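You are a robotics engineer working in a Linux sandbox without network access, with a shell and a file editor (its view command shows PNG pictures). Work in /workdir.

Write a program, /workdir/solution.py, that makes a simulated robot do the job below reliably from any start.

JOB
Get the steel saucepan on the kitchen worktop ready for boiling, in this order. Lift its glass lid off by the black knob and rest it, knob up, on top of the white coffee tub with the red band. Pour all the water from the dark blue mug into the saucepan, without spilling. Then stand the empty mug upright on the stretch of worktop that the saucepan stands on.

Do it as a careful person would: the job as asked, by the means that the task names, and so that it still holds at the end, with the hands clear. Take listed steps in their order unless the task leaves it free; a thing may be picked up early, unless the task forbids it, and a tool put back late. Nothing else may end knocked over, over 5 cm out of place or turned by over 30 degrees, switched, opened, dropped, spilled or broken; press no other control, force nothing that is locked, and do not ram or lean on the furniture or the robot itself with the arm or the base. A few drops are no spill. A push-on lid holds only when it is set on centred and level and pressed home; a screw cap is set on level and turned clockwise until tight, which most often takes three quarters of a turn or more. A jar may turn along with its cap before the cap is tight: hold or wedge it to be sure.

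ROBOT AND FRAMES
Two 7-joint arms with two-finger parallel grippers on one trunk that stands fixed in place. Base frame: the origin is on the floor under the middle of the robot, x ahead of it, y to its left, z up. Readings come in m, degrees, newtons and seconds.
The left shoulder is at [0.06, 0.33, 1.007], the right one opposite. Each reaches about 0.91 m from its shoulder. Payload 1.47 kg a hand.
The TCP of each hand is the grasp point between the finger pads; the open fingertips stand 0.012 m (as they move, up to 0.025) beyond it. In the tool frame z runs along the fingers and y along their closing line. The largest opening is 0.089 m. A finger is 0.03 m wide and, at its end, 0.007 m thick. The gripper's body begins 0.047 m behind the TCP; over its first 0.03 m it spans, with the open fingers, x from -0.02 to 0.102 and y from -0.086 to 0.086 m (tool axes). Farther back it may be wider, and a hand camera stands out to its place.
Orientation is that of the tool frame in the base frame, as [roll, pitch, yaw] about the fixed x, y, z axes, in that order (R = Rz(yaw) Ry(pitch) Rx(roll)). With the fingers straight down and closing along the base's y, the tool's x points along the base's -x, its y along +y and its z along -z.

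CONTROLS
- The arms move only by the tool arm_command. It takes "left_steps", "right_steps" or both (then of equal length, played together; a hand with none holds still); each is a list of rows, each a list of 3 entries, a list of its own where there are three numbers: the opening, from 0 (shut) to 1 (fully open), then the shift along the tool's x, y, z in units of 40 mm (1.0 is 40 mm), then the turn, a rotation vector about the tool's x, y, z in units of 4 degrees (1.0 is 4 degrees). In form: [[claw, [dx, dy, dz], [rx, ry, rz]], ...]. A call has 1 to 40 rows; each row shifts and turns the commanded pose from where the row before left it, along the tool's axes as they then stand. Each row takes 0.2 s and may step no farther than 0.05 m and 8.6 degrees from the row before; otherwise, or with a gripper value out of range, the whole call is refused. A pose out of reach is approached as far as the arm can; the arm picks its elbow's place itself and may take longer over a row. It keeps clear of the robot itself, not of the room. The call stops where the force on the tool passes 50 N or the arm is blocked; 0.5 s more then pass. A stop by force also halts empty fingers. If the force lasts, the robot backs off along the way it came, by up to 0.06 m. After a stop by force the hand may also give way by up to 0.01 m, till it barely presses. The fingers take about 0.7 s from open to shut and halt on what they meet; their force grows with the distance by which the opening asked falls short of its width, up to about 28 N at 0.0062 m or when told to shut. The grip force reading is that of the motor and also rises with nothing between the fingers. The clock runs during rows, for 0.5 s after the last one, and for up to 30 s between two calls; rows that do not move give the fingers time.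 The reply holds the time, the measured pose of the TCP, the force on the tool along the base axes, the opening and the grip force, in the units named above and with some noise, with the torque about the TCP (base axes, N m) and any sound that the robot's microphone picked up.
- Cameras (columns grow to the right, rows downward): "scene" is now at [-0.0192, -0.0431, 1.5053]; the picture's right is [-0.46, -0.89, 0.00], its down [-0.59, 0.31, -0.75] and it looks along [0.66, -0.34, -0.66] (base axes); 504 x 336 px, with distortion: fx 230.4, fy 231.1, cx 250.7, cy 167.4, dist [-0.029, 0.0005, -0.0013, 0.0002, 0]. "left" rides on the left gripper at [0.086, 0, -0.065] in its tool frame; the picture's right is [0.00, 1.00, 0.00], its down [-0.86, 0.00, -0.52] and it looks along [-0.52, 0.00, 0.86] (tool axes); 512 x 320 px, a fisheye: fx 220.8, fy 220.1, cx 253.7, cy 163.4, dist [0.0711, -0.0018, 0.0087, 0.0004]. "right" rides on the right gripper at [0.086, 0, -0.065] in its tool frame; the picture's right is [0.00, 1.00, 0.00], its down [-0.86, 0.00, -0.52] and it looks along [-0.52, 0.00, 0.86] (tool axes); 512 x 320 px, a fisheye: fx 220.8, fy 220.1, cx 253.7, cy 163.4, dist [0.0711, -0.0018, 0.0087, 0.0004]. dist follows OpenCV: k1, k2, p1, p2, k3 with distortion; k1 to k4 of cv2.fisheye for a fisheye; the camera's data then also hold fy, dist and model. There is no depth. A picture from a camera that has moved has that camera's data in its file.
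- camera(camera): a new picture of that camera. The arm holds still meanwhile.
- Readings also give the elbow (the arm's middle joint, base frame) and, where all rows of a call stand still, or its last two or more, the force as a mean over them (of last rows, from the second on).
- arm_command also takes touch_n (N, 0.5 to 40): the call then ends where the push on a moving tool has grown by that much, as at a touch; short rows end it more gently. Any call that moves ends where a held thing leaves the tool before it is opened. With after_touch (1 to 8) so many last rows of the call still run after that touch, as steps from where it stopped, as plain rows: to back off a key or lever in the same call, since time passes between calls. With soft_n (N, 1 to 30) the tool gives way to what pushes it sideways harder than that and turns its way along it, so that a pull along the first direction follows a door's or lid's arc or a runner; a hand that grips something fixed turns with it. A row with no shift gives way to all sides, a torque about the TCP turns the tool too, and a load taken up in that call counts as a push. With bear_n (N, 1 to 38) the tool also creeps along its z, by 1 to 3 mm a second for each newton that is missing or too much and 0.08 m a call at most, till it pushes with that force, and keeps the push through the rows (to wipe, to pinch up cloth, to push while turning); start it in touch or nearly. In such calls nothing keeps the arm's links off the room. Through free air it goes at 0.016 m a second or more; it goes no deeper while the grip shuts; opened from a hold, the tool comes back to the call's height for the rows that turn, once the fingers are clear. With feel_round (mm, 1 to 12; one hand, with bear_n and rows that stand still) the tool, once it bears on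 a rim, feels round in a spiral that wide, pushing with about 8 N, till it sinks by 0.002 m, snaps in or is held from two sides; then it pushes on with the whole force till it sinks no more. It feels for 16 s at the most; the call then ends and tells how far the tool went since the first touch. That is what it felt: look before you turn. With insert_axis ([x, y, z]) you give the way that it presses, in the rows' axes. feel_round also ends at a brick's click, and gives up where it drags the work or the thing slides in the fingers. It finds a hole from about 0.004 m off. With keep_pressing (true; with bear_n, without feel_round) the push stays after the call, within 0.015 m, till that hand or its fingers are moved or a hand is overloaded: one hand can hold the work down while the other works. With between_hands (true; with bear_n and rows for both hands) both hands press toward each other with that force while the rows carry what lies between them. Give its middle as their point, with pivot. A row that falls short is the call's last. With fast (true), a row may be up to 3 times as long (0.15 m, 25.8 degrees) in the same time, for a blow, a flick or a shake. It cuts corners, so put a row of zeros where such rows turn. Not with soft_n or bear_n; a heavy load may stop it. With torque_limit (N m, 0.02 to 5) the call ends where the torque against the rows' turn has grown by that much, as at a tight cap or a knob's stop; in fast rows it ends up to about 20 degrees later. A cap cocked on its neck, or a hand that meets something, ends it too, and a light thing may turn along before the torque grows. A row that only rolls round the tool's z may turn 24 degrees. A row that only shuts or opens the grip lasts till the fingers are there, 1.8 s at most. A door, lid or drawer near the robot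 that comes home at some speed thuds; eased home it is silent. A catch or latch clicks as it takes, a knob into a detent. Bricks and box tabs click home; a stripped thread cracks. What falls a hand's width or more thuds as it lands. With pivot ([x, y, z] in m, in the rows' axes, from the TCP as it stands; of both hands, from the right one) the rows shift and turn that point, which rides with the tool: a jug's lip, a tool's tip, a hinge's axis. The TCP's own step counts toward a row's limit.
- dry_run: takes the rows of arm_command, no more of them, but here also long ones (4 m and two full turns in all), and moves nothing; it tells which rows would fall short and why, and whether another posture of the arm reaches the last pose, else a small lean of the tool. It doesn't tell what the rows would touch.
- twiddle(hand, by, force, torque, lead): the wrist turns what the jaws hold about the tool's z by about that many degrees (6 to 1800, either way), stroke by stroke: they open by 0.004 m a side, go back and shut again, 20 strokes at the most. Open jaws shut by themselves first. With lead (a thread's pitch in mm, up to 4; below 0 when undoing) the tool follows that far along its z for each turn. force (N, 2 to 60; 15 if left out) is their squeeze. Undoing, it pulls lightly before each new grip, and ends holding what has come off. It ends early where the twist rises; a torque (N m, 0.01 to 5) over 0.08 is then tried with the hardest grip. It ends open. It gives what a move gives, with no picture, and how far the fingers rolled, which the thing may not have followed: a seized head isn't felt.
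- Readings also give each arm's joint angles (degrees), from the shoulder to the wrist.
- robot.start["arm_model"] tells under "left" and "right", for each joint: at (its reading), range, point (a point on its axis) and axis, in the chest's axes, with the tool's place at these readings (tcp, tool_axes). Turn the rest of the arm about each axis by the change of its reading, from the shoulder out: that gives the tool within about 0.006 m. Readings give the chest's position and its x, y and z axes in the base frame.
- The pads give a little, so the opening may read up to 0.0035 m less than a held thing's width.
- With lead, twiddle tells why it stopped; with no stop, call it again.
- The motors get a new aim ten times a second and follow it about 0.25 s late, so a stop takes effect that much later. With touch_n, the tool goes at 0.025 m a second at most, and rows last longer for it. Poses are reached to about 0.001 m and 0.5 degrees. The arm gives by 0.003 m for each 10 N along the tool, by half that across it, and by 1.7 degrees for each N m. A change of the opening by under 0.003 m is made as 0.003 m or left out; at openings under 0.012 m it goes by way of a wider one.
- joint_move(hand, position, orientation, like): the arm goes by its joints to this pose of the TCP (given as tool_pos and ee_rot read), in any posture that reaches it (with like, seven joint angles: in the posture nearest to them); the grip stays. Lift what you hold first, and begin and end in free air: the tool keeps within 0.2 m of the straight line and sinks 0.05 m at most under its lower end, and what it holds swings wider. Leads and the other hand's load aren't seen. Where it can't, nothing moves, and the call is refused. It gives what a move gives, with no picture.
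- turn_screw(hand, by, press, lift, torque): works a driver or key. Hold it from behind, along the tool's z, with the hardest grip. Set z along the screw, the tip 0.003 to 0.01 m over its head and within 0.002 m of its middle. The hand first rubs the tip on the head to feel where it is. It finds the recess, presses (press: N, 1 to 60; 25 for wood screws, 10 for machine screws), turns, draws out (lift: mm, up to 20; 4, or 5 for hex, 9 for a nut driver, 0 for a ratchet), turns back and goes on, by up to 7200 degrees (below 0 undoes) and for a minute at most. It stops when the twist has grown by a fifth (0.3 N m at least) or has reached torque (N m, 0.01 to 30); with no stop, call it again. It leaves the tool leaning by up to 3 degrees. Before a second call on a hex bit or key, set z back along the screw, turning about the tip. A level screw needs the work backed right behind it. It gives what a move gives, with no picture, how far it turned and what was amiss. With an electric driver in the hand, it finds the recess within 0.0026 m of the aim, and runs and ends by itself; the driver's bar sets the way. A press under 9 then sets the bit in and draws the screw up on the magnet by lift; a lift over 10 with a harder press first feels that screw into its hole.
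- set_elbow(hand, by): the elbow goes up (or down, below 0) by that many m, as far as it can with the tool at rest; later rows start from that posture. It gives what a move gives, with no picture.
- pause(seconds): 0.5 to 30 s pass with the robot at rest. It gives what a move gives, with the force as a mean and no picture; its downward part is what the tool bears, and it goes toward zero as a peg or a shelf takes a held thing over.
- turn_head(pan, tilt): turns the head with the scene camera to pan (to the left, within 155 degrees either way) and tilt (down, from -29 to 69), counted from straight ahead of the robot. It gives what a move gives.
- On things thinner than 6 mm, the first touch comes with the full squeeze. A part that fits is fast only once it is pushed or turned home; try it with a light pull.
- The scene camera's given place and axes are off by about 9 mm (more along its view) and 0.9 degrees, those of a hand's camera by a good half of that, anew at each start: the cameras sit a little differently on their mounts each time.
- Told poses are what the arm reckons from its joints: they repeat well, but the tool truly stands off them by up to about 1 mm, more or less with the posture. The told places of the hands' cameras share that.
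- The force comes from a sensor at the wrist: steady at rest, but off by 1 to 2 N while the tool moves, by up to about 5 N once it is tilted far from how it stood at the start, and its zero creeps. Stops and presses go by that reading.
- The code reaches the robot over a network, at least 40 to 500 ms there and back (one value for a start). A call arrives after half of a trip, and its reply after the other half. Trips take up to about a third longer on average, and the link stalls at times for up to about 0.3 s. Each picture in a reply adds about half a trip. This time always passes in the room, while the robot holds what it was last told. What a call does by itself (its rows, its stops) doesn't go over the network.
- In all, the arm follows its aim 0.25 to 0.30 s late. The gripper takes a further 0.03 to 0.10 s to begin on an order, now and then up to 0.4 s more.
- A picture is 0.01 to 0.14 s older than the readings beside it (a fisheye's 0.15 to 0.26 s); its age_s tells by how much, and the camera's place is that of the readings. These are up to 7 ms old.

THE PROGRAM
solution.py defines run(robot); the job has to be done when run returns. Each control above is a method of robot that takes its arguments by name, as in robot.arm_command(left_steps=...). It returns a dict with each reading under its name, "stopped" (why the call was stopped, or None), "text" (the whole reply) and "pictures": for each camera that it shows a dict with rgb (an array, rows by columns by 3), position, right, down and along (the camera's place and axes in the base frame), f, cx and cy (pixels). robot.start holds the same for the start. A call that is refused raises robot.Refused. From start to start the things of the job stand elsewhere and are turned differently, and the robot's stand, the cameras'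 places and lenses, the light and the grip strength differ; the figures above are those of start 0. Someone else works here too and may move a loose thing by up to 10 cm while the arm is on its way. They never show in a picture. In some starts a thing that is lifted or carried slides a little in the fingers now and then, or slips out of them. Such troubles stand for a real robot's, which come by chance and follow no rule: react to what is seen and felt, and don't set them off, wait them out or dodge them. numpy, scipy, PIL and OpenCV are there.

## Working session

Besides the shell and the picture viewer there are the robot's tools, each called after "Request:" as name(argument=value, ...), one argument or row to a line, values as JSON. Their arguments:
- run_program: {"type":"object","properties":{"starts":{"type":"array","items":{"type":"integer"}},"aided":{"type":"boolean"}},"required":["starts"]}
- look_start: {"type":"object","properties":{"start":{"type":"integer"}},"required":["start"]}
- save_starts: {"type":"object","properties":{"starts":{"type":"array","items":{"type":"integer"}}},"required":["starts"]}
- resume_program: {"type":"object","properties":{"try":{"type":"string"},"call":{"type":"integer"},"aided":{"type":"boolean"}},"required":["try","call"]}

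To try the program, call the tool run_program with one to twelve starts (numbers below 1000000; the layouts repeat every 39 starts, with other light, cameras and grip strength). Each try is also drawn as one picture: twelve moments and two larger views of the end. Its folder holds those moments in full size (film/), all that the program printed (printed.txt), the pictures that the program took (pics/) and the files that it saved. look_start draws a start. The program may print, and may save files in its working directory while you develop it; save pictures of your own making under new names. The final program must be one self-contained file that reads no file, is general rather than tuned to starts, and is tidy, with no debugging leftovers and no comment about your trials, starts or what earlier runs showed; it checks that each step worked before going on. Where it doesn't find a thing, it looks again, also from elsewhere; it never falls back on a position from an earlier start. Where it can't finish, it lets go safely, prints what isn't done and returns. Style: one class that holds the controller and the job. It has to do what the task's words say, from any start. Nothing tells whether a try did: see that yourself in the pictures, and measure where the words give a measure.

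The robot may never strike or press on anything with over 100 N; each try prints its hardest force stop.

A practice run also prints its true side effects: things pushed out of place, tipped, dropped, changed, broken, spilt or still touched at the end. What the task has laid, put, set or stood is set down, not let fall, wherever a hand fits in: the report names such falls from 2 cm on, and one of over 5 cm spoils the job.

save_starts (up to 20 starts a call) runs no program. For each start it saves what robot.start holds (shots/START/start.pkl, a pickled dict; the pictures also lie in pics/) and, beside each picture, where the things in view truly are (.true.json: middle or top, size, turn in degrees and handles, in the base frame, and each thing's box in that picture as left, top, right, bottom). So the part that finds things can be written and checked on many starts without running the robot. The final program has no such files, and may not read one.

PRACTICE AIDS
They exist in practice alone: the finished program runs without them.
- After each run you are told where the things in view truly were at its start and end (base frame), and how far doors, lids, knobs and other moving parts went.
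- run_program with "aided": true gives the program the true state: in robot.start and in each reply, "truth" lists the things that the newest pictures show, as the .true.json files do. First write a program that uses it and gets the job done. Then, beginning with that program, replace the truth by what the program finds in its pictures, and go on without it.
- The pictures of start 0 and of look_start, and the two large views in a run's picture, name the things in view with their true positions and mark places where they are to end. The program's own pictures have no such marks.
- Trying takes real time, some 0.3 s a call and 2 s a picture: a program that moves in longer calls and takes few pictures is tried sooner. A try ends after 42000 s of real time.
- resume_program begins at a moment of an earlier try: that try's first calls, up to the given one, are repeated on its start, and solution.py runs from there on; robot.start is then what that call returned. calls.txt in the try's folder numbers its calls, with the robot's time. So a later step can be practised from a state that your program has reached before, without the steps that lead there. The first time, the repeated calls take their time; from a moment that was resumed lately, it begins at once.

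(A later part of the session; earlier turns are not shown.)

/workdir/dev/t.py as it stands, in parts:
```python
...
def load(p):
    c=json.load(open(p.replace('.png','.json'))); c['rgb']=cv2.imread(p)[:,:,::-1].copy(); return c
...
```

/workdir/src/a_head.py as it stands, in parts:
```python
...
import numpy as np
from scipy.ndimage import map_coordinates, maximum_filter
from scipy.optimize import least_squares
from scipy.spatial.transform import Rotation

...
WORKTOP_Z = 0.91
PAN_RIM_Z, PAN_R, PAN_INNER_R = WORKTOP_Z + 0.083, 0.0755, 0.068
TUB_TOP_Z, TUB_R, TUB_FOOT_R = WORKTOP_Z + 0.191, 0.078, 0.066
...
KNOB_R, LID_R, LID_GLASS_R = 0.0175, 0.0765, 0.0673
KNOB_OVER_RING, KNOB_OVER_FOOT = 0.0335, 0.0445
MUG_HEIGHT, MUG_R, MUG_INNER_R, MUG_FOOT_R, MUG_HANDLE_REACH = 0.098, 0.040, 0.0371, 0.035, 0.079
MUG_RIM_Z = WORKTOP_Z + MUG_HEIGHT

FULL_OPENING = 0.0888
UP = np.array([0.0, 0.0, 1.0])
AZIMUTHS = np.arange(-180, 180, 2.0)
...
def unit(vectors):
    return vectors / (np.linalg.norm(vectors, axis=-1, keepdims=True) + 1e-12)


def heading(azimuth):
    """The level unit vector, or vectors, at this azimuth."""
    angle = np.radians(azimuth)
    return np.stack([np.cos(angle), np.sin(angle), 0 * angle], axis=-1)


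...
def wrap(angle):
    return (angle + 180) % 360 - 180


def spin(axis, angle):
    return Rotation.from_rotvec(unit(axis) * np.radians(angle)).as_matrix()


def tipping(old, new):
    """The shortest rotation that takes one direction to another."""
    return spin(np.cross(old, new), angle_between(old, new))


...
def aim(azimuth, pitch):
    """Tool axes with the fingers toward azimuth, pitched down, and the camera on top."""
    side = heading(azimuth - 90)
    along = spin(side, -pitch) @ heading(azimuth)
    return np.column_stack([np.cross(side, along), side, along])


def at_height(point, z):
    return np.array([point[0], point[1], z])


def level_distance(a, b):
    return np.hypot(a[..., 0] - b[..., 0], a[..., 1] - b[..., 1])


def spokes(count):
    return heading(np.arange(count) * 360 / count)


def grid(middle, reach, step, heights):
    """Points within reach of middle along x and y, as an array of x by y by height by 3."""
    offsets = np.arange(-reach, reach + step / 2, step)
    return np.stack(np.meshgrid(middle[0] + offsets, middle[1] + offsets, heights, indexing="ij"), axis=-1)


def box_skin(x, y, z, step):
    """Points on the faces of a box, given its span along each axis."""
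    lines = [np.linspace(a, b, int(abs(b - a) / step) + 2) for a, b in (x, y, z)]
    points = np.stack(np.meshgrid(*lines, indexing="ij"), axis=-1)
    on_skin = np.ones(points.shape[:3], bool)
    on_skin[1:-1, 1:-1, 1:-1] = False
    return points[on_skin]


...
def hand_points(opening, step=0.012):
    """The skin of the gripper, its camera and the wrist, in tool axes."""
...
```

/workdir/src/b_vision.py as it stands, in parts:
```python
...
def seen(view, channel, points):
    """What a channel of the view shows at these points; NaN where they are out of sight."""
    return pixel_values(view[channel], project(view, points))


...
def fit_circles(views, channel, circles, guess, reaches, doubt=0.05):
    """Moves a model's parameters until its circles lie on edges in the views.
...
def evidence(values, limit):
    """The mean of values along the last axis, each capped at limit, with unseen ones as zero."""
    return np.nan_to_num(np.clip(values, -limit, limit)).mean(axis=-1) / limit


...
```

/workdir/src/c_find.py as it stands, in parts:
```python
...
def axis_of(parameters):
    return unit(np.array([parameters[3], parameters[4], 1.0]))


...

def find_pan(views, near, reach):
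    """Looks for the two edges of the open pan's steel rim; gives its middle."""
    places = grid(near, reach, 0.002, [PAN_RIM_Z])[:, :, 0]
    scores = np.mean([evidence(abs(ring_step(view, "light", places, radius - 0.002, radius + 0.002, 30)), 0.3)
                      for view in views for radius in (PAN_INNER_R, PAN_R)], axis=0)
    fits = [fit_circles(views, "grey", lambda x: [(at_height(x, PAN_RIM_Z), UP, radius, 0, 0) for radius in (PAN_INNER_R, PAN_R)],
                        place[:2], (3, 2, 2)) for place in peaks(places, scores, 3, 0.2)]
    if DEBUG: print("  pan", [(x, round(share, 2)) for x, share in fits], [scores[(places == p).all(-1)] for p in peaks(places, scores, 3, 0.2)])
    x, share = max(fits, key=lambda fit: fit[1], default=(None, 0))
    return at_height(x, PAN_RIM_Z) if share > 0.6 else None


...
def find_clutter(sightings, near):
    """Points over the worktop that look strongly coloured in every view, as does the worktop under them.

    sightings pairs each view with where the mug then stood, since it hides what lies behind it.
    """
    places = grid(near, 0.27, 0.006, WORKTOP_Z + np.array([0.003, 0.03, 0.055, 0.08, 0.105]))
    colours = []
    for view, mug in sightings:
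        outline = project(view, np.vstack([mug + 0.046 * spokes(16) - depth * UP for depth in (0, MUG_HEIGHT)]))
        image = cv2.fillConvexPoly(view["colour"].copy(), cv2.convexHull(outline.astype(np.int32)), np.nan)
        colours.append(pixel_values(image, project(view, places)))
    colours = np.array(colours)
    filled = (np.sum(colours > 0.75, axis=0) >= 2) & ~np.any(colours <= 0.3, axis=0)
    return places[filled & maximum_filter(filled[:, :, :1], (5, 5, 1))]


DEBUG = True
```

View /workdir/dev/v.png

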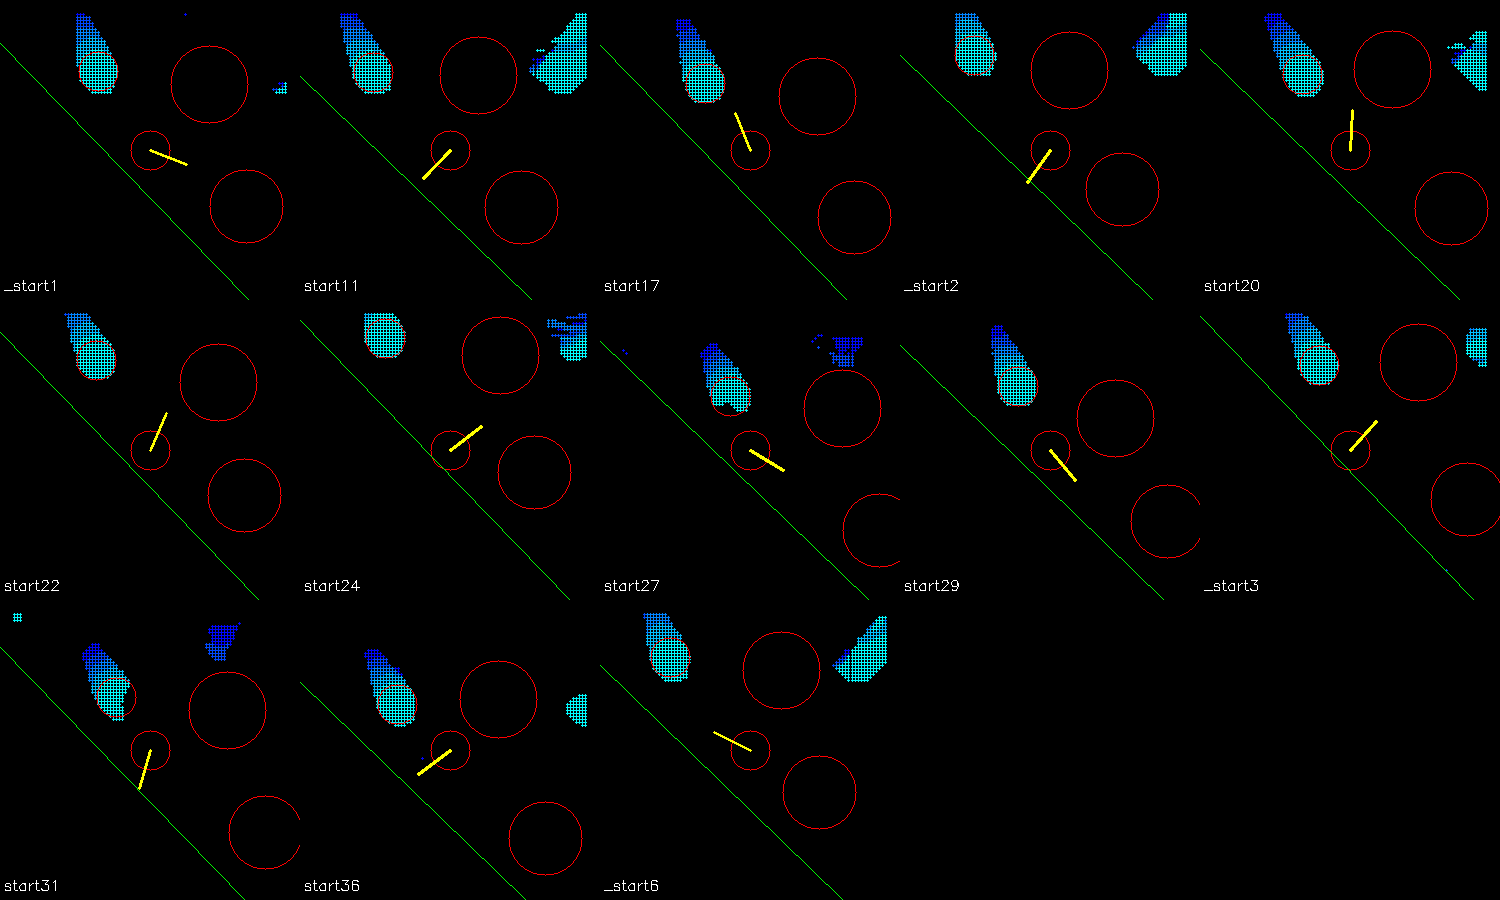

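```bash
cd /workdir/src; python - <<'EOF'
s=open('c_find.py').read()
s=s.replace("    return places[filled & maximum_filter(filled[:, :, :1], (5, 5, 1))]","    filled = minimum_filter(filled, (2, 2, 1))\n    return places[filled & maximum_filter(filled[:, :, :1], (5, 5, 1))]")
i=s.index('def find_pan(')
s=s[:i]+'''def fit_held_mug(view, rim, axis, closing):
    """The rim's middle and the axis of the mug in the hand, where it may have slid or swung; None if unseen."""
    frame = np.column_stack([unit(np.cross(closing, axis)), unit(np.cross(axis, np.cross(closing, axis))), axis])
    tries = np.array([(ahead, 0, slide, lean, 0) for ahead in np.arange(-0.02, 0.021, 0.002)
                      for slide in np.arange(-0.034, 0.017, 0.002) for lean in np.arange(-0.5, 0.51, 0.1)])
    axes = unit(tries[:, 3:] @ frame.T[:2] + axis)[:, None]
    out = spokes(24) @ frame.T
    out = unit(out - axes * np.sum(out * axes, axis=-1, keepdims=True))
    inside, on_rim = (seen(view, "light", rim + (tries[:, :3] @ frame.T)[:, None] + radius * out)
                      for radius in (MUG_INNER_R - 0.002, MUG_R - 0.001))
    x, share = fit_circles([view], "grey", lambda x: [(rim + frame @ x[:3], frame @ axis_of(x), MUG_INNER_R, -1, 0)],
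                           tries[np.argmax(evidence(inside - on_rim, 0.8))], (6, 4, 2, 2))
    if DEBUG: print("  held mug", x, share)
    return (rim + frame @ x[:3], frame @ axis_of(x)) if share > 0.6 else None


'''+s[i:]
open('c_find.py','w').write(s)
s=open('a_head.py').read()
s=s.replace('from scipy.ndimage import map_coordinates, maximum_filter','from scipy.ndimage import map_coordinates, maximum_filter, minimum_filter')
s=s.replace('from scipy.spatial.transform import Rotation','from scipy.spatial import KDTree\nfrom scipy.spatial.transform import Rotation')
s=s.replace('''FULL_OPENING = 0.0888
''','''# Each thing as upright cones round its point (the middle of its top or knob): z from, z to, radius from, radius to.
SHAPES = {"pan": [(WORKTOP_Z - PAN_RIM_Z, 0, PAN_R - 0.004, PAN_R)],
          "tub": [(WORKTOP_Z - TUB_TOP_Z, 0, TUB_FOOT_R, TUB_R - 0.002), (-0.01, 0, TUB_R, TUB_R)],
          "lid": [(-KNOB_OVER_FOOT, -0.02, LID_R, LID_R), (-0.02, 0.006, KNOB_R, KNOB_R)],
          "mug": [(-MUG_HEIGHT, 0, MUG_FOOT_R, MUG_R)]}

# The right arm: its shoulder, the way from the TCP back and aside to the wrist, and the arm's stretched length.
SHOULDER = np.array([0.06, -0.33, 1.007])
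WRIST_BACK, WRIST_ASIDE, ARM_LENGTH = 0.247, 0.076, 0.649
FULL_OPENING = 0.0888
''')
s=s.replace('''def box_skin(''','''def shifted(pose, shift):
    return pose[0] + shift, pose[1]


def turned(pose, rotation, pivot):
    return pivot + rotation @ (pose[0] - pivot), rotation @ pose[1]


def placed(points, pose):
    """Points given in the axes of pose, in the base frame."""
    return pose[0] + points @ pose[1].T


def between(start, goal, step, turn, eased=False):
    """Poses on the straight way to goal, at most step and turn apart; eased ones start and end slowly."""
    swing = Rotation.from_matrix(start[1].T @ goal[1]).as_rotvec()
    length = max(np.linalg.norm(goal[0] - start[0]) / step, np.degrees(np.linalg.norm(swing)) / turn)
    parts = np.linspace(0, 1, int(length * (1.5 if eased else 1)) + 2)[1:]
    if eased:
        parts = parts ** 2 * (3 - 2 * parts)
    return [(start[0] + part * (goal[0] - start[0]), start[1] @ Rotation.from_rotvec(part * swing).as_matrix())
            for part in parts]


def box_skin(''')
open('a_head.py','w').write(s)
EOF
cat > d_plan.py <<'EOF'
# ---------------------------------------------------------------- planning

OPEN_HAND = hand_points(FULL_OPENING)
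SIDE_AZIMUTHS = np.arange(-60, 11, 5.0)
TOP_AZIMUTHS = np.arange(-90, 76, 5.0)
SIDE_STANDOFF, TOP_STANDOFF, KNOB_STANDOFF = 0.08, 0.07, 0.06
MUG_LIFT = 0.115
POUR_TILT = 117


def handle_points(mug, handle):
    return mug + np.vstack([box_skin((MUG_R, MUG_HANDLE_REACH), (-0.006, 0.006), (-0.070, -0.012), 0.012)]) @ spin(UP, handle).T


def thing_points(name, point):
    return np.vstack([point + np.interp(z, cone[:2], cone[2:]) * spokes(32) + z * UP
                      for cone in SHAPES[name] for z in np.linspace(*cone[:2], int((cone[1] - cone[0]) / 0.012) + 2)])


def clearance(scene, points, but=()):
    """How near the points come to the things and the clutter of the scene, leaving out those named in but."""
    least = 0.05
    for name in set(SHAPES) & set(scene) - set(but):
        out, z = level_distance(points, scene[name]), points[:, 2] - scene[name][2]
        for low, high, low_radius, high_radius in SHAPES[name]:
            gaps = np.maximum(out - np.interp(z, (low, high), (low_radius, high_radius)), np.maximum(z - high, low - z))
            least = min(least, gaps.min())
    if "clutter" in scene:
        least = min(least, scene["clutter"].query(points, distance_upper_bound=0.06)[0].min() - 0.008)
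    return least


def in_reach(pose):
    wrist = pose[0] - WRIST_BACK * pose[1][:, 2] - SHOULDER
    along = wrist @ pose[1][:, 2]
    return np.hypot(along, np.sqrt(wrist @ wrist - along ** 2) - WRIST_ASIDE) < ARM_LENGTH - 0.012


def backed_off(pose, distance):
    """The pose drawn back along the fingers; a nearly level hand keeps its height."""
    along = pose[1][:, 2]
    return shifted(pose, -distance * (along if along[2] < -0.25 else unit(along * [1, 1, 0])))


def knob_grasp(knob, axis, azimuth, pitch):
    axes = tipping(UP, axis) @ aim(azimuth, pitch)
    return knob + axes @ (0.003, 0, -0.014), axes


def side_grasp(mug, azimuth):
    return mug - 0.048 * UP - 0.006 * heading(azimuth), aim(azimuth, 10)


def top_grasp(mug, azimuth):
    return mug - 0.018 * UP, aim(azimuth, 50)


def hand_room(scene, grasp, standoff, lift, but):
    """The open hand's clearance as it comes to a grasp and rises from it; below zero if that is out of reach."""
    poses = [backed_off(grasp, standoff), backed_off(grasp, standoff / 2), grasp, shifted(grasp, lift * UP)]
    if not all(in_reach(pose) for pose in poses):
        return -1.0
    return clearance(scene, np.vstack([placed(OPEN_HAND, pose) for pose in poses]), but)


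def side_rooms(scene, mug):
    return np.array([hand_room(scene, side_grasp(mug, azimuth), SIDE_STANDOFF, MUG_LIFT, ["mug"])
                     for azimuth in SIDE_AZIMUTHS])


def side_merits(scene, mug, handle, rooms, leeway):
    """How well the mug can be taken for pouring from each side azimuth: the handle has to point away."""
    off = wrap(handle - SIDE_AZIMUTHS)
    lifted = clearance(scene, np.vstack([handle_points(mug + z * UP, handle) for z in (0.05, MUG_LIFT)]), ["mug"])
    merits = 50 * np.minimum(rooms, 0.02) + 25 * min(lifted, 0.015) - 0.3 * (off / 50) ** 2 - abs(SIDE_AZIMUTHS + 10) / 200
    return np.where((rooms > 0.005) & (lifted > 0.002) & (abs(off) <= leeway), merits, -np.inf)


def top_holds(handle):
    """From which top azimuths the fingers are clear of the handle."""
    return abs(wrap(2 * (handle - TOP_AZIMUTHS))) <= 100


def plan_turn(scene, mug, handle, rooms):
    """The first of the fewest turning strokes after which the mug can be taken from the side.

    Returns the hand's azimuths at its start and end, or None if turning the mug here does not help.
    """
    handles = handle + 5 * np.arange(72)
    hand_free = [hand_room(scene, top_grasp(mug, azimuth), TOP_STANDOFF, 0.01, ["mug"]) > 0.006 for azimuth in TOP_AZIMUTHS]
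    handle_rooms = np.array([clearance(scene, handle_points(mug, h), ["mug"]) for h in handles])
    handle_free = handle_rooms > min(0.005, handle_rooms[0] - 0.001)
    merits = [side_merits(scene, mug, h, rooms, 40).max() for h in handles]
    reached = {0: (0.0, None)}
    for _ in range(3):
        for state, (cost, first) in list(reached.items()):
            for start, way in itertools.product(np.flatnonzero(top_holds(handles[state]) & hand_free), (-1, 1)):
                end = start + way
                while 0 <= end < len(TOP_AZIMUTHS) and hand_free[end] and handle_free[(state + end - start) % 72]:
                    stroke = TOP_AZIMUTHS[start], TOP_AZIMUTHS[end]
                    effort = cost + 0.5 + abs(stroke[1] - stroke[0]) / 1000 + max(abs(a + 10) for a in stroke) / 200
                    if effort < reached.get((state + end - start) % 72, (np.inf,))[0]:
                        reached[(state + end - start) % 72] = effort, first or stroke
                    end += way
    best = max(reached, key=lambda state: merits[state] - reached[state][0])
    return reached[best][1] if np.isfinite(merits[best]) else None


def depth_inside(scene, points):
    """How far points are behind the worktop's front edge."""
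    return (points - scene["edge"][0]) @ scene["edge"][1]


def plan_stand(scene, near, handle_off):
    """A free place by the pan to stand the mug, well behind the edge, and the side azimuth to do it from."""
    spots = grid(near, 0.16, 0.01, [MUG_RIM_Z]).reshape(-1, 3)
    to_pan, to_tub = level_distance(spots, scene["pan"]), level_distance(spots, scene["tub"])
    merits = 12 * np.minimum(depth_inside(scene, spots), 0.075) - 4 * to_pan - level_distance(spots, near)
    fit = (depth_inside(scene, spots) > 0.045) & (to_pan > 0.16) & (to_tub > 0.135)
    best = -np.inf, None
    for i in [i for i in np.argsort(-merits) if fit[i]][:150]:
        if merits[i] + 1 < best[0]:
            break
        for azimuth in SIDE_AZIMUTHS[::2]:
            mug = np.vstack([thing_points("mug", spots[i]), handle_points(spots[i], azimuth + handle_off)])
            room = clearance(scene, np.vstack([mug, mug + MUG_LIFT * UP]), ["mug"])
            if merits[i] + 50 * room > best[0]:
                room = min(room, 0.02, hand_room(scene, side_grasp(spots[i], azimuth), SIDE_STANDOFF, MUG_LIFT, ["mug"]))
                merit = merits[i] + 50 * room - abs(azimuth + 20) / 400
                if room > 0.006 and merit > best[0]:
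                    best = merit, (spots[i], azimuth)
    return best[1]


def pouring_poses(pan, azimuth, hold, load):
    """Tool poses for each whole degree of tilt, with the lip near the pan's middle and as low as is safe.

    hold is the mug's rim and axis in tool axes, load the points of the hand and the mug in tool axes.
    The mug tips to the right about the hand's azimuth.
    """
    axes = aim(azimuth, 10)
    axes = tipping(axes @ hold[1], UP) @ axes
    right = heading(azimuth - 90)
    lip = hold[0] + MUG_R * axes.T @ right
    poses = []
    for tilt in range(POUR_TILT + 1):
        tipped = spin(heading(azimuth), tilt) @ axes
        pose = pan - 0.015 * right - tipped @ lip, tipped
        points = placed(load, pose)
        over_opening = np.clip(PAN_INNER_R - 0.01 - level_distance(points, pan), 0, 0.02)
        poses.append(shifted(pose, np.max(PAN_RIM_Z + 0.012 - over_opening - points[:, 2]) * UP))
    return poses


EOF
cd ../dev; cat > p1.py <<'EOF'
import t
from t import *
def layout(s):
    T={}
    for c in ['scene','right','left']:
        for q in json.load(open(f'/workdir/shots/{s}/pics/000_{c}.true.json'))['things']: T[q['name']]=q
    pan=at_height(T['saucepan lid']['centre'],PAN_RIM_Z); tub=at_height(T['coffee tub']['centre'],TUB_TOP_Z); m=T['mug']
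    mug=at_height(np.array(m['centre'])-0.0195*heading(m['yaw']),MUG_RIM_Z)
    cup=np.vstack([at_height(pan+[.269,.297,0],z)+r*spokes(30) for z,r in((.94,.032),(.965,.034),(.99,.036),(1.015,.038))])
    return dict(pan=pan,tub=tub,lid=tub+KNOB_OVER_FOOT*UP,mug=mug,clutter=KDTree(cup),edge=(pan-.121*heading(-45),heading(-45))),m['yaw']
if __name__=='__main__':
  for s in range(39):
    sc,h=layout(s); mug=sc['mug']; t0=time.time(); rooms=side_rooms(sc,mug); o=f'{s} h={h} ok az {SIDE_AZIMUTHS[rooms>.005][[0,-1]] if (rooms>.005).any() else None} '
    for n in range(4):
        m=side_merits(sc,mug,h,rooms,52)
        if np.isfinite(m.max()): az=SIDE_AZIMUTHS[m.argmax()]; o+=f'side {az} off {wrap(h-az)} room {rooms[m.argmax()]:.3f} '; break
        st=plan_turn(sc,mug,h,rooms)
        if st is None: o+='NO PLAN '; az=h; break
        o+=f'turn {st[0]}->{st[1]} '; h=wrap(h+st[1]-st[0])
    t1=time.time(); r=plan_stand(sc,mug,wrap(h-az))
    print(o,'stand',r and (np.round([(r[0]-sc['pan'])@heading(a) for a in(-135,-45)],3),float(r[1])),f'{t1-t0:.1f} {time.time()-t1:.1f}')
EOF
python p1.py
```

```text
0 h=164.0 ok az [-60.   5.] turn 25.0->-65.0 turn 25.0->-45.0 side -10.0 off 14.0 room 0.041  stand (array([-0.162, -0.047]), -40.0) 0.2 0.1
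1 h=-112.0 ok az [-60.  10.] side -60.0 off -52.0 room 0.050  stand (array([-0.161, -0.045]), -40.0) 0.0 0.1
2 h=146.0 ok az [-60. -20.] turn -80.0->60.0 side -55.0 off -19.0 room 0.042  stand (array([-0.161, -0.033]), -40.0) 0.2 0.0
3 h=-43.0 ok az [-60.  10.] side -20.0 off -23.0 room 0.050  stand (array([-0.164, -0.041]), -40.0) 0.0 0.2
4 h=30.0 ok az [-60.   5.] side 0.0 off 30.0 room 0.021  stand (array([-0.154, -0.047]), -40.0) 0.0 0.1
5 h=-3.0 ok az [-60.  10.] side -10.0 off 7.0 room 0.050  stand (array([-0.153, -0.048]), -40.0) 0.0 0.1
6 h=63.0 ok az [-60. -30.] turn 40.0->-60.0 side -40.0 off 3.0 room 0.020  stand (array([-0.157, -0.036]), -50.0) 0.2 0.0
7 h=-110.0 ok az [-60.  10.] side -60.0 off -50.0 room 0.050  stand (array([-0.161, -0.046]), -40.0) 0.0 0.0
8 h=-174.0 ok az [-60.  10.] turn -40.0->50.0 side -60.0 off -24.0 room 0.046  stand (array([-0.16 , -0.038]), -40.0) 0.1 0.1
9 h=-29.0 ok az [-60.  10.] side -10.0 off -19.0 room 0.050  stand (array([-0.157, -0.045]), -40.0) 0.0 0.1
10 h=55.0 ok az [-60.   5.] side 5.0 off 50.0 room 0.007  stand (array([-0.16 , -0.037]), -40.0) 0.0 0.1
11 h=137.0 ok az [-60. -20.] turn -70.0->55.0 side -60.0 off -38.0 room 0.045  stand (array([-0.16 , -0.011]), -50.0) 0.1 0.1
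12 h=-53.0 ok az [-60.  10.] side -30.0 off -23.0 room 0.050  stand (array([-0.158, -0.038]), -40.0) 0.0 0.1
13 h=-152.0 ok az [-60.  10.] turn -20.0->40.0 side -60.0 off -32.0 room 0.035  stand (array([-0.159, -0.047]), -40.0) 0.1 0.2
14 h=-112.0 ok az [-60.  10.] side -60.0 off -52.0 room 0.027  stand (array([-0.157, -0.037]), -40.0) 0.0 0.1
15 h=31.0 ok az [-60.  -5.] side -15.0 off 46.0 room 0.021  stand (array([-0.159, -0.042]), -40.0) 0.0 0.1
16 h=21.0 ok az [-60.   0.] side -10.0 off 31.0 room 0.023  stand (array([-0.171, -0.041]), -30.0) 0.0 0.1
17 h=22.0 ok az [-50.  10.] side 0.0 off 22.0 room 0.044  stand (array([-0.183, -0.037]), -20.0) 0.0 0.1
18 h=-174.0 ok az [-60.  10.] turn -40.0->45.0 side -60.0 off -29.0 room 0.037  stand (array([-0.161, -0.04 ]), -40.0) 0.1 0.1
19 h=-26.0 ok az [-60.  10.] side -10.0 off -16.0 room 0.050  stand (array([-0.16 , -0.035]), -40.0) 0.0 0.1
20 h=-4.0 ok az [-60.  10.] side -10.0 off 6.0 room 0.050  stand (array([-0.163, -0.04 ]), -40.0) 0.0 0.2
21 h=61.0 ok az [-60.   5.] turn 20.0->-40.0 side -10.0 off 11.0 room 0.040  stand (array([-0.171, -0.046]), -30.0) 0.1 0.1
22 h=-24.0 ok az [-60.  10.] side -10.0 off -14.0 room 0.041  stand (array([-0.161, -0.037]), -50.0) 0.0 0.1
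23 h=60.0 ok az [-60. -10.] turn 15.0->-35.0 side -15.0 off 25.0 room 0.021  stand (array([-0.186, -0.034]), -20.0) 0.1 0.1
24 h=-53.0 ok az [-60.   0.] side -30.0 off -23.0 room 0.043  stand (array([-0.156, -0.04 ]), -40.0) 0.0 0.0
25 h=-13.0 ok az [-60.  10.] side -10.0 off -3.0 room 0.050  stand (array([-0.158, -0.046]), -40.0) 0.0 0.1
26 h=-95.0 ok az [-60.  10.] side -60.0 off -35.0 room 0.050  stand (array([-0.163, -0.042]), -40.0) 0.0 0.1
27 h=-121.0 ok az [-55.  10.] turn 10.0->55.0 side -50.0 off -26.0 room 0.020  stand (array([-0.158, -0.041]), -40.0) 0.1 0.1
28 h=-158.0 ok az [-60.  10.] turn -25.0->40.0 side -60.0 off -33.0 room 0.045  stand (array([-0.157, -0.036]), -40.0) 0.1 0.0
29 h=-140.0 ok az [-60.  10.] NO PLAN  stand (array([-0.15 , -0.063]), -60.0) 0.1 0.0
30 h=161.0 ok az [-60. -10.] turn -65.0->50.0 side -60.0 off -24.0 room 0.050  stand (array([-0.162, -0.033]), -40.0) 0.2 0.1
31 h=165.0 ok az [-50.  10.] turn -20.0->0.0 turn -45.0->40.0 side -50.0 off -40.0 room 0.022  stand (array([-0.154, -0.047]), -40.0) 0.2 0.1
32 h=-144.0 ok az [-55.  10.] turn -10.0->55.0 side -55.0 off -24.0 room 0.050  stand (array([-0.159, -0.039]), -50.0) 0.1 0.1
33 h=52.0 ok az [-60. -10.] turn 15.0->-35.0 side -20.0 off 22.0 room 0.022  stand (array([-0.153, -0.05 ]), -40.0) 0.1 0.2
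34 h=166.0 ok az [-60.  10.] NO PLAN  stand (array([-0.162, -0.032]), -40.0) 0.1 0.1
35 h=44.0 ok az [-60.   5.] side -5.0 off 49.0 room 0.024  stand (array([-0.156, -0.04 ]), -40.0) 0.0 0.1
36 h=128.0 ok az [-55.  10.] NO PLAN  stand (array([-0.161, -0.037]), -40.0) 0.1 0.2
37 h=138.0 ok az [-60. -40.] NO PLAN  stand (array([-0.158, -0.033]), -50.0) 0.1 0.1
38 h=-39.0 ok az [-60.  10.] side -20.0 off -19.0 room 0.050  stand (array([-0.155, -0.041]), -40.0) 0.0 0.1
```

```bash
cd /workdir/dev; cat > p2.py <<'EOF'
from t import *
mug=np.array([0,0,MUG_RIM_Z]); H=hand_points(FULL_OPENING,0.003); H2=hand_points(0.078,0.003)
for name,g in(('top',top_grasp(mug,0)),('side',side_grasp(mug,0))):
    T=KDTree(np.vstack([placed(H,g),placed(H2,g)]))
    print(name,[(h,round(T.query(mug+box_skin((MUG_R,MUG_HANDLE_REACH),(-.006,.006),(-.07,-.012),.002)@spin(UP,h).T)[0].min()*1000)) for h in(30,40,45,50,55,60,65,70,110,115,120,125,130,140,160,180)])
for s,i in ((4,'left'),):
    pass
EOF
python p2.py; cd ../src; python - <<'EOF'
s=open('d_plan.py').read()
i=s.index('def plan_turn'); j=s.index('def plan_stand')
s=s[:i]+'''def depth_inside(scene, points):
    """How far points are behind the worktop's front edge."""
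    return (points - scene["edge"][0]) @ scene["edge"][1]


def turning_strokes(scene, mug, handle, spot):
    """The first of the fewest turning strokes at spot after which the mug can be taken from the side.

    Returns the merit of that plan, and the hand's azimuths at the stroke's start and end.
    """
    def hand_free(place):
        return np.array([hand_room(scene, top_grasp(place, azimuth), TOP_STANDOFF, 0.01, ["mug"]) > 0.006
                         for azimuth in TOP_AZIMUTHS])

    handles = handle + 5 * np.arange(72)
    way = np.linspace(mug, spot, 4)
    tight = min(0.005, clearance(scene, handle_points(mug, handle), ["mug"]) - 0.001)
    if clearance(scene, np.vstack([handle_points(place, handle) for place in way]), ["mug"]) < tight:
        return -np.inf, None
    handle_free = [clearance(scene, handle_points(spot, h), ["mug"]) > tight for h in handles]
    free = hand_free(spot)
    starts = np.all([hand_free(place) for place in way], axis=0) & top_holds(handle)
    reached = {0: (0.0, None)}
    for _ in range(3):
        for state, (cost, first) in list(reached.items()):
            begins = np.flatnonzero(free & top_holds(handles[state]) if first else starts)
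            for begin, sense in itertools.product(begins, (-1, 1)):
                end = begin
                while 0 <= end < len(free) and free[end] and handle_free[(state + end - begin) % 72]:
                    stroke, after = (TOP_AZIMUTHS[begin], TOP_AZIMUTHS[end]), (state + end - begin) % 72
                    effort = cost + 0.5 + abs(stroke[1] - stroke[0]) / 1000 + max(abs(a + 10) for a in stroke) / 200
                    if after not in reached or not reached[after][1] or effort < reached[after][0]:
                        reached[after] = effort, first or stroke
                    end += sense
    rooms = side_rooms(scene, spot)
    return max(((side_merits(scene, spot, handles[state], rooms, 40).max() - cost, first)
                for state, (cost, first) in reached.items() if first), default=(-np.inf, None))


def plan_turn(scene, mug, handle):
    """Where to turn the mug, at its place or a roomier one close by, and the stroke; None if there is no way."""
    spots = grid(mug, 0.09, 0.01, [mug[2]])[:, :, 0]
    gaps = [level_distance(spots, scene["pan"]) - PAN_R, level_distance(spots, scene["tub"]) - TUB_R,
            scene["clutter"].query(spots - 0.02 * UP)[0]]
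    room = np.where(depth_inside(scene, spots) > 0.04, np.min(gaps, axis=0), 0)
    choices = [mug] + [spots.reshape(-1, 3)[np.argmax(room - price * level_distance(spots, mug))] for price in (0.6, 0.3, 0)]
    best = -np.inf, None
    for spot in np.unique(np.round(choices, 5), axis=0):
        merit, stroke = turning_strokes(scene, mug, handle, spot)
        merit -= 4 * level_distance(spot, mug)
        if merit > best[0]:
            best = merit, (spot, stroke)
    return best[1]


'''+s[j:]
s=s.replace("<= 100\n","<= 110\n")
open('d_plan.py','w').write(s)
EOF
cd ../dev; python - <<'EOF'
s=open('p1.py').read()
i=s.index("if __name__")
s=s[:i]+'''def solve(sc,h):
    mug=sc['mug']; o=''
    for n in range(5):
        rooms=side_rooms(sc,mug); m=side_merits(sc,mug,h,rooms,52)
        if np.isfinite(m.max()):
            az=SIDE_AZIMUTHS[m.argmax()]; r=plan_stand(sc,mug,wrap(h-az))
            return o+f'side {az} off {wrap(h-az):.0f} room {rooms[m.argmax()]:.3f} '+('NO STAND' if r is None else '')
        st=plan_turn(sc,mug,h)
        if st is None: return o+'NO PLAN '
        sp,st=st; o+=f'turn {st[0]}->{st[1]} by {level_distance(sp,mug):.3f} '; h=wrap(h+st[1]-st[0]); mug=sc['mug']=sp
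    return o+'NO END'
if __name__=='__main__':
  for s in range(39):
    sc,h=layout(s); t0=time.time(); o=solve(sc,h)
    if 'turn' in o or 'NO' in o: print(s,h,o,f'{time.time()-t0:.1f}')
  rng=np.random.default_rng(0); n=0
  for k in range(200):
    s=rng.integers(39); sc,h=layout(s); sc['mug']=m=sc['mug']+heading(rng.uniform(0,360))*rng.uniform(0,.1); h=rng.uniform(-180,180)
    if depth_inside(sc,m)<.02 or clearance(sc,np.vstack([thing_points('mug',m),handle_points(m,h)]),['mug'])<.008: continue
    n+=1; o=solve(sc,h)
    if 'NO' in o: print(s,round(h),np.round([(m-sc['pan'])@heading(a) for a in(-135,-45)],3),level_distance(m,sc['tub']).round(3),o)
  print(n)
'''
open('p1.py','w').write(s)
EOF
python p1.py
```

```text
top [(30, 17), (40, 10), (45, 6), (50, 2), (55, 1), (60, 1), (65, 0), (70, 0), (110, 0), (115, 0), (120, 0), (125, 0), (130, 1), (140, 6), (160, 16), (180, 16)]
side [(30, 23), (40, 17), (45, 13), (50, 10), (55, 6), (60, 3), (65, 1), (70, 0), (110, 0), (115, 0), (120, 0), (125, 0), (130, 0), (140, 0), (160, 0), (180, 0)]
0 164.0 turn -70.0->50.0 by 0.042 side -55.0 off -21 room 0.050  1.2
2 146.0 turn -85.0->65.0 by 0.000 side -45.0 off -19 room 0.038  1.0
6 63.0 turn 20.0->-40.0 by 0.051 side -10.0 off 13 room 0.035  0.8
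8 -174.0 turn -45.0->45.0 by 0.000 side -60.0 off -24 room 0.046  0.9
11 137.0 turn -70.0->55.0 by 0.000 side -60.0 off -38 room 0.045  0.9
13 -152.0 turn -25.0->40.0 by 0.000 side -60.0 off -27 room 0.035  1.2
18 -174.0 turn -45.0->45.0 by 0.000 side -60.0 off -24 room 0.037  1.2
21 61.0 turn 20.0->-40.0 by 0.000 side -10.0 off 11 room 0.040  0.6
23 60.0 turn 15.0->-35.0 by 0.000 side -15.0 off 25 room 0.021  0.6
27 -121.0 turn 5.0->50.0 by 0.000 side -50.0 off -26 room 0.020  0.8
28 -158.0 turn -30.0->40.0 by 0.000 side -60.0 off -28 room 0.045  0.7
29 -140.0 turn -15.0->15.0 by 0.020 side -60.0 off -50 room 0.034  0.5
30 161.0 turn -70.0->50.0 by 0.000 side -60.0 off -19 room 0.050  1.0
31 165.0 turn -45.0->60.0 by 0.030 side -55.0 off -35 room 0.042  1.0
32 -144.0 turn -15.0->50.0 by 0.000 side -55.0 off -24 room 0.050  0.5
33 52.0 turn 15.0->-35.0 by 0.000 side -20.0 off 22 room 0.022  0.7
34 166.0 turn -50.0->60.0 by 0.032 side -60.0 off -24 room 0.039  0.9
36 128.0 turn 0.0->-80.0 by 0.091 side 5.0 off 43 room 0.030  0.9
37 138.0 turn -85.0->65.0 by 0.054 side -50.0 off -22 room 0.050  0.9
13 93 [-0.257  0.002] 0.119 NO PLAN 
8 -111 [-0.276 -0.016] 0.145 NO PLAN 
126
```

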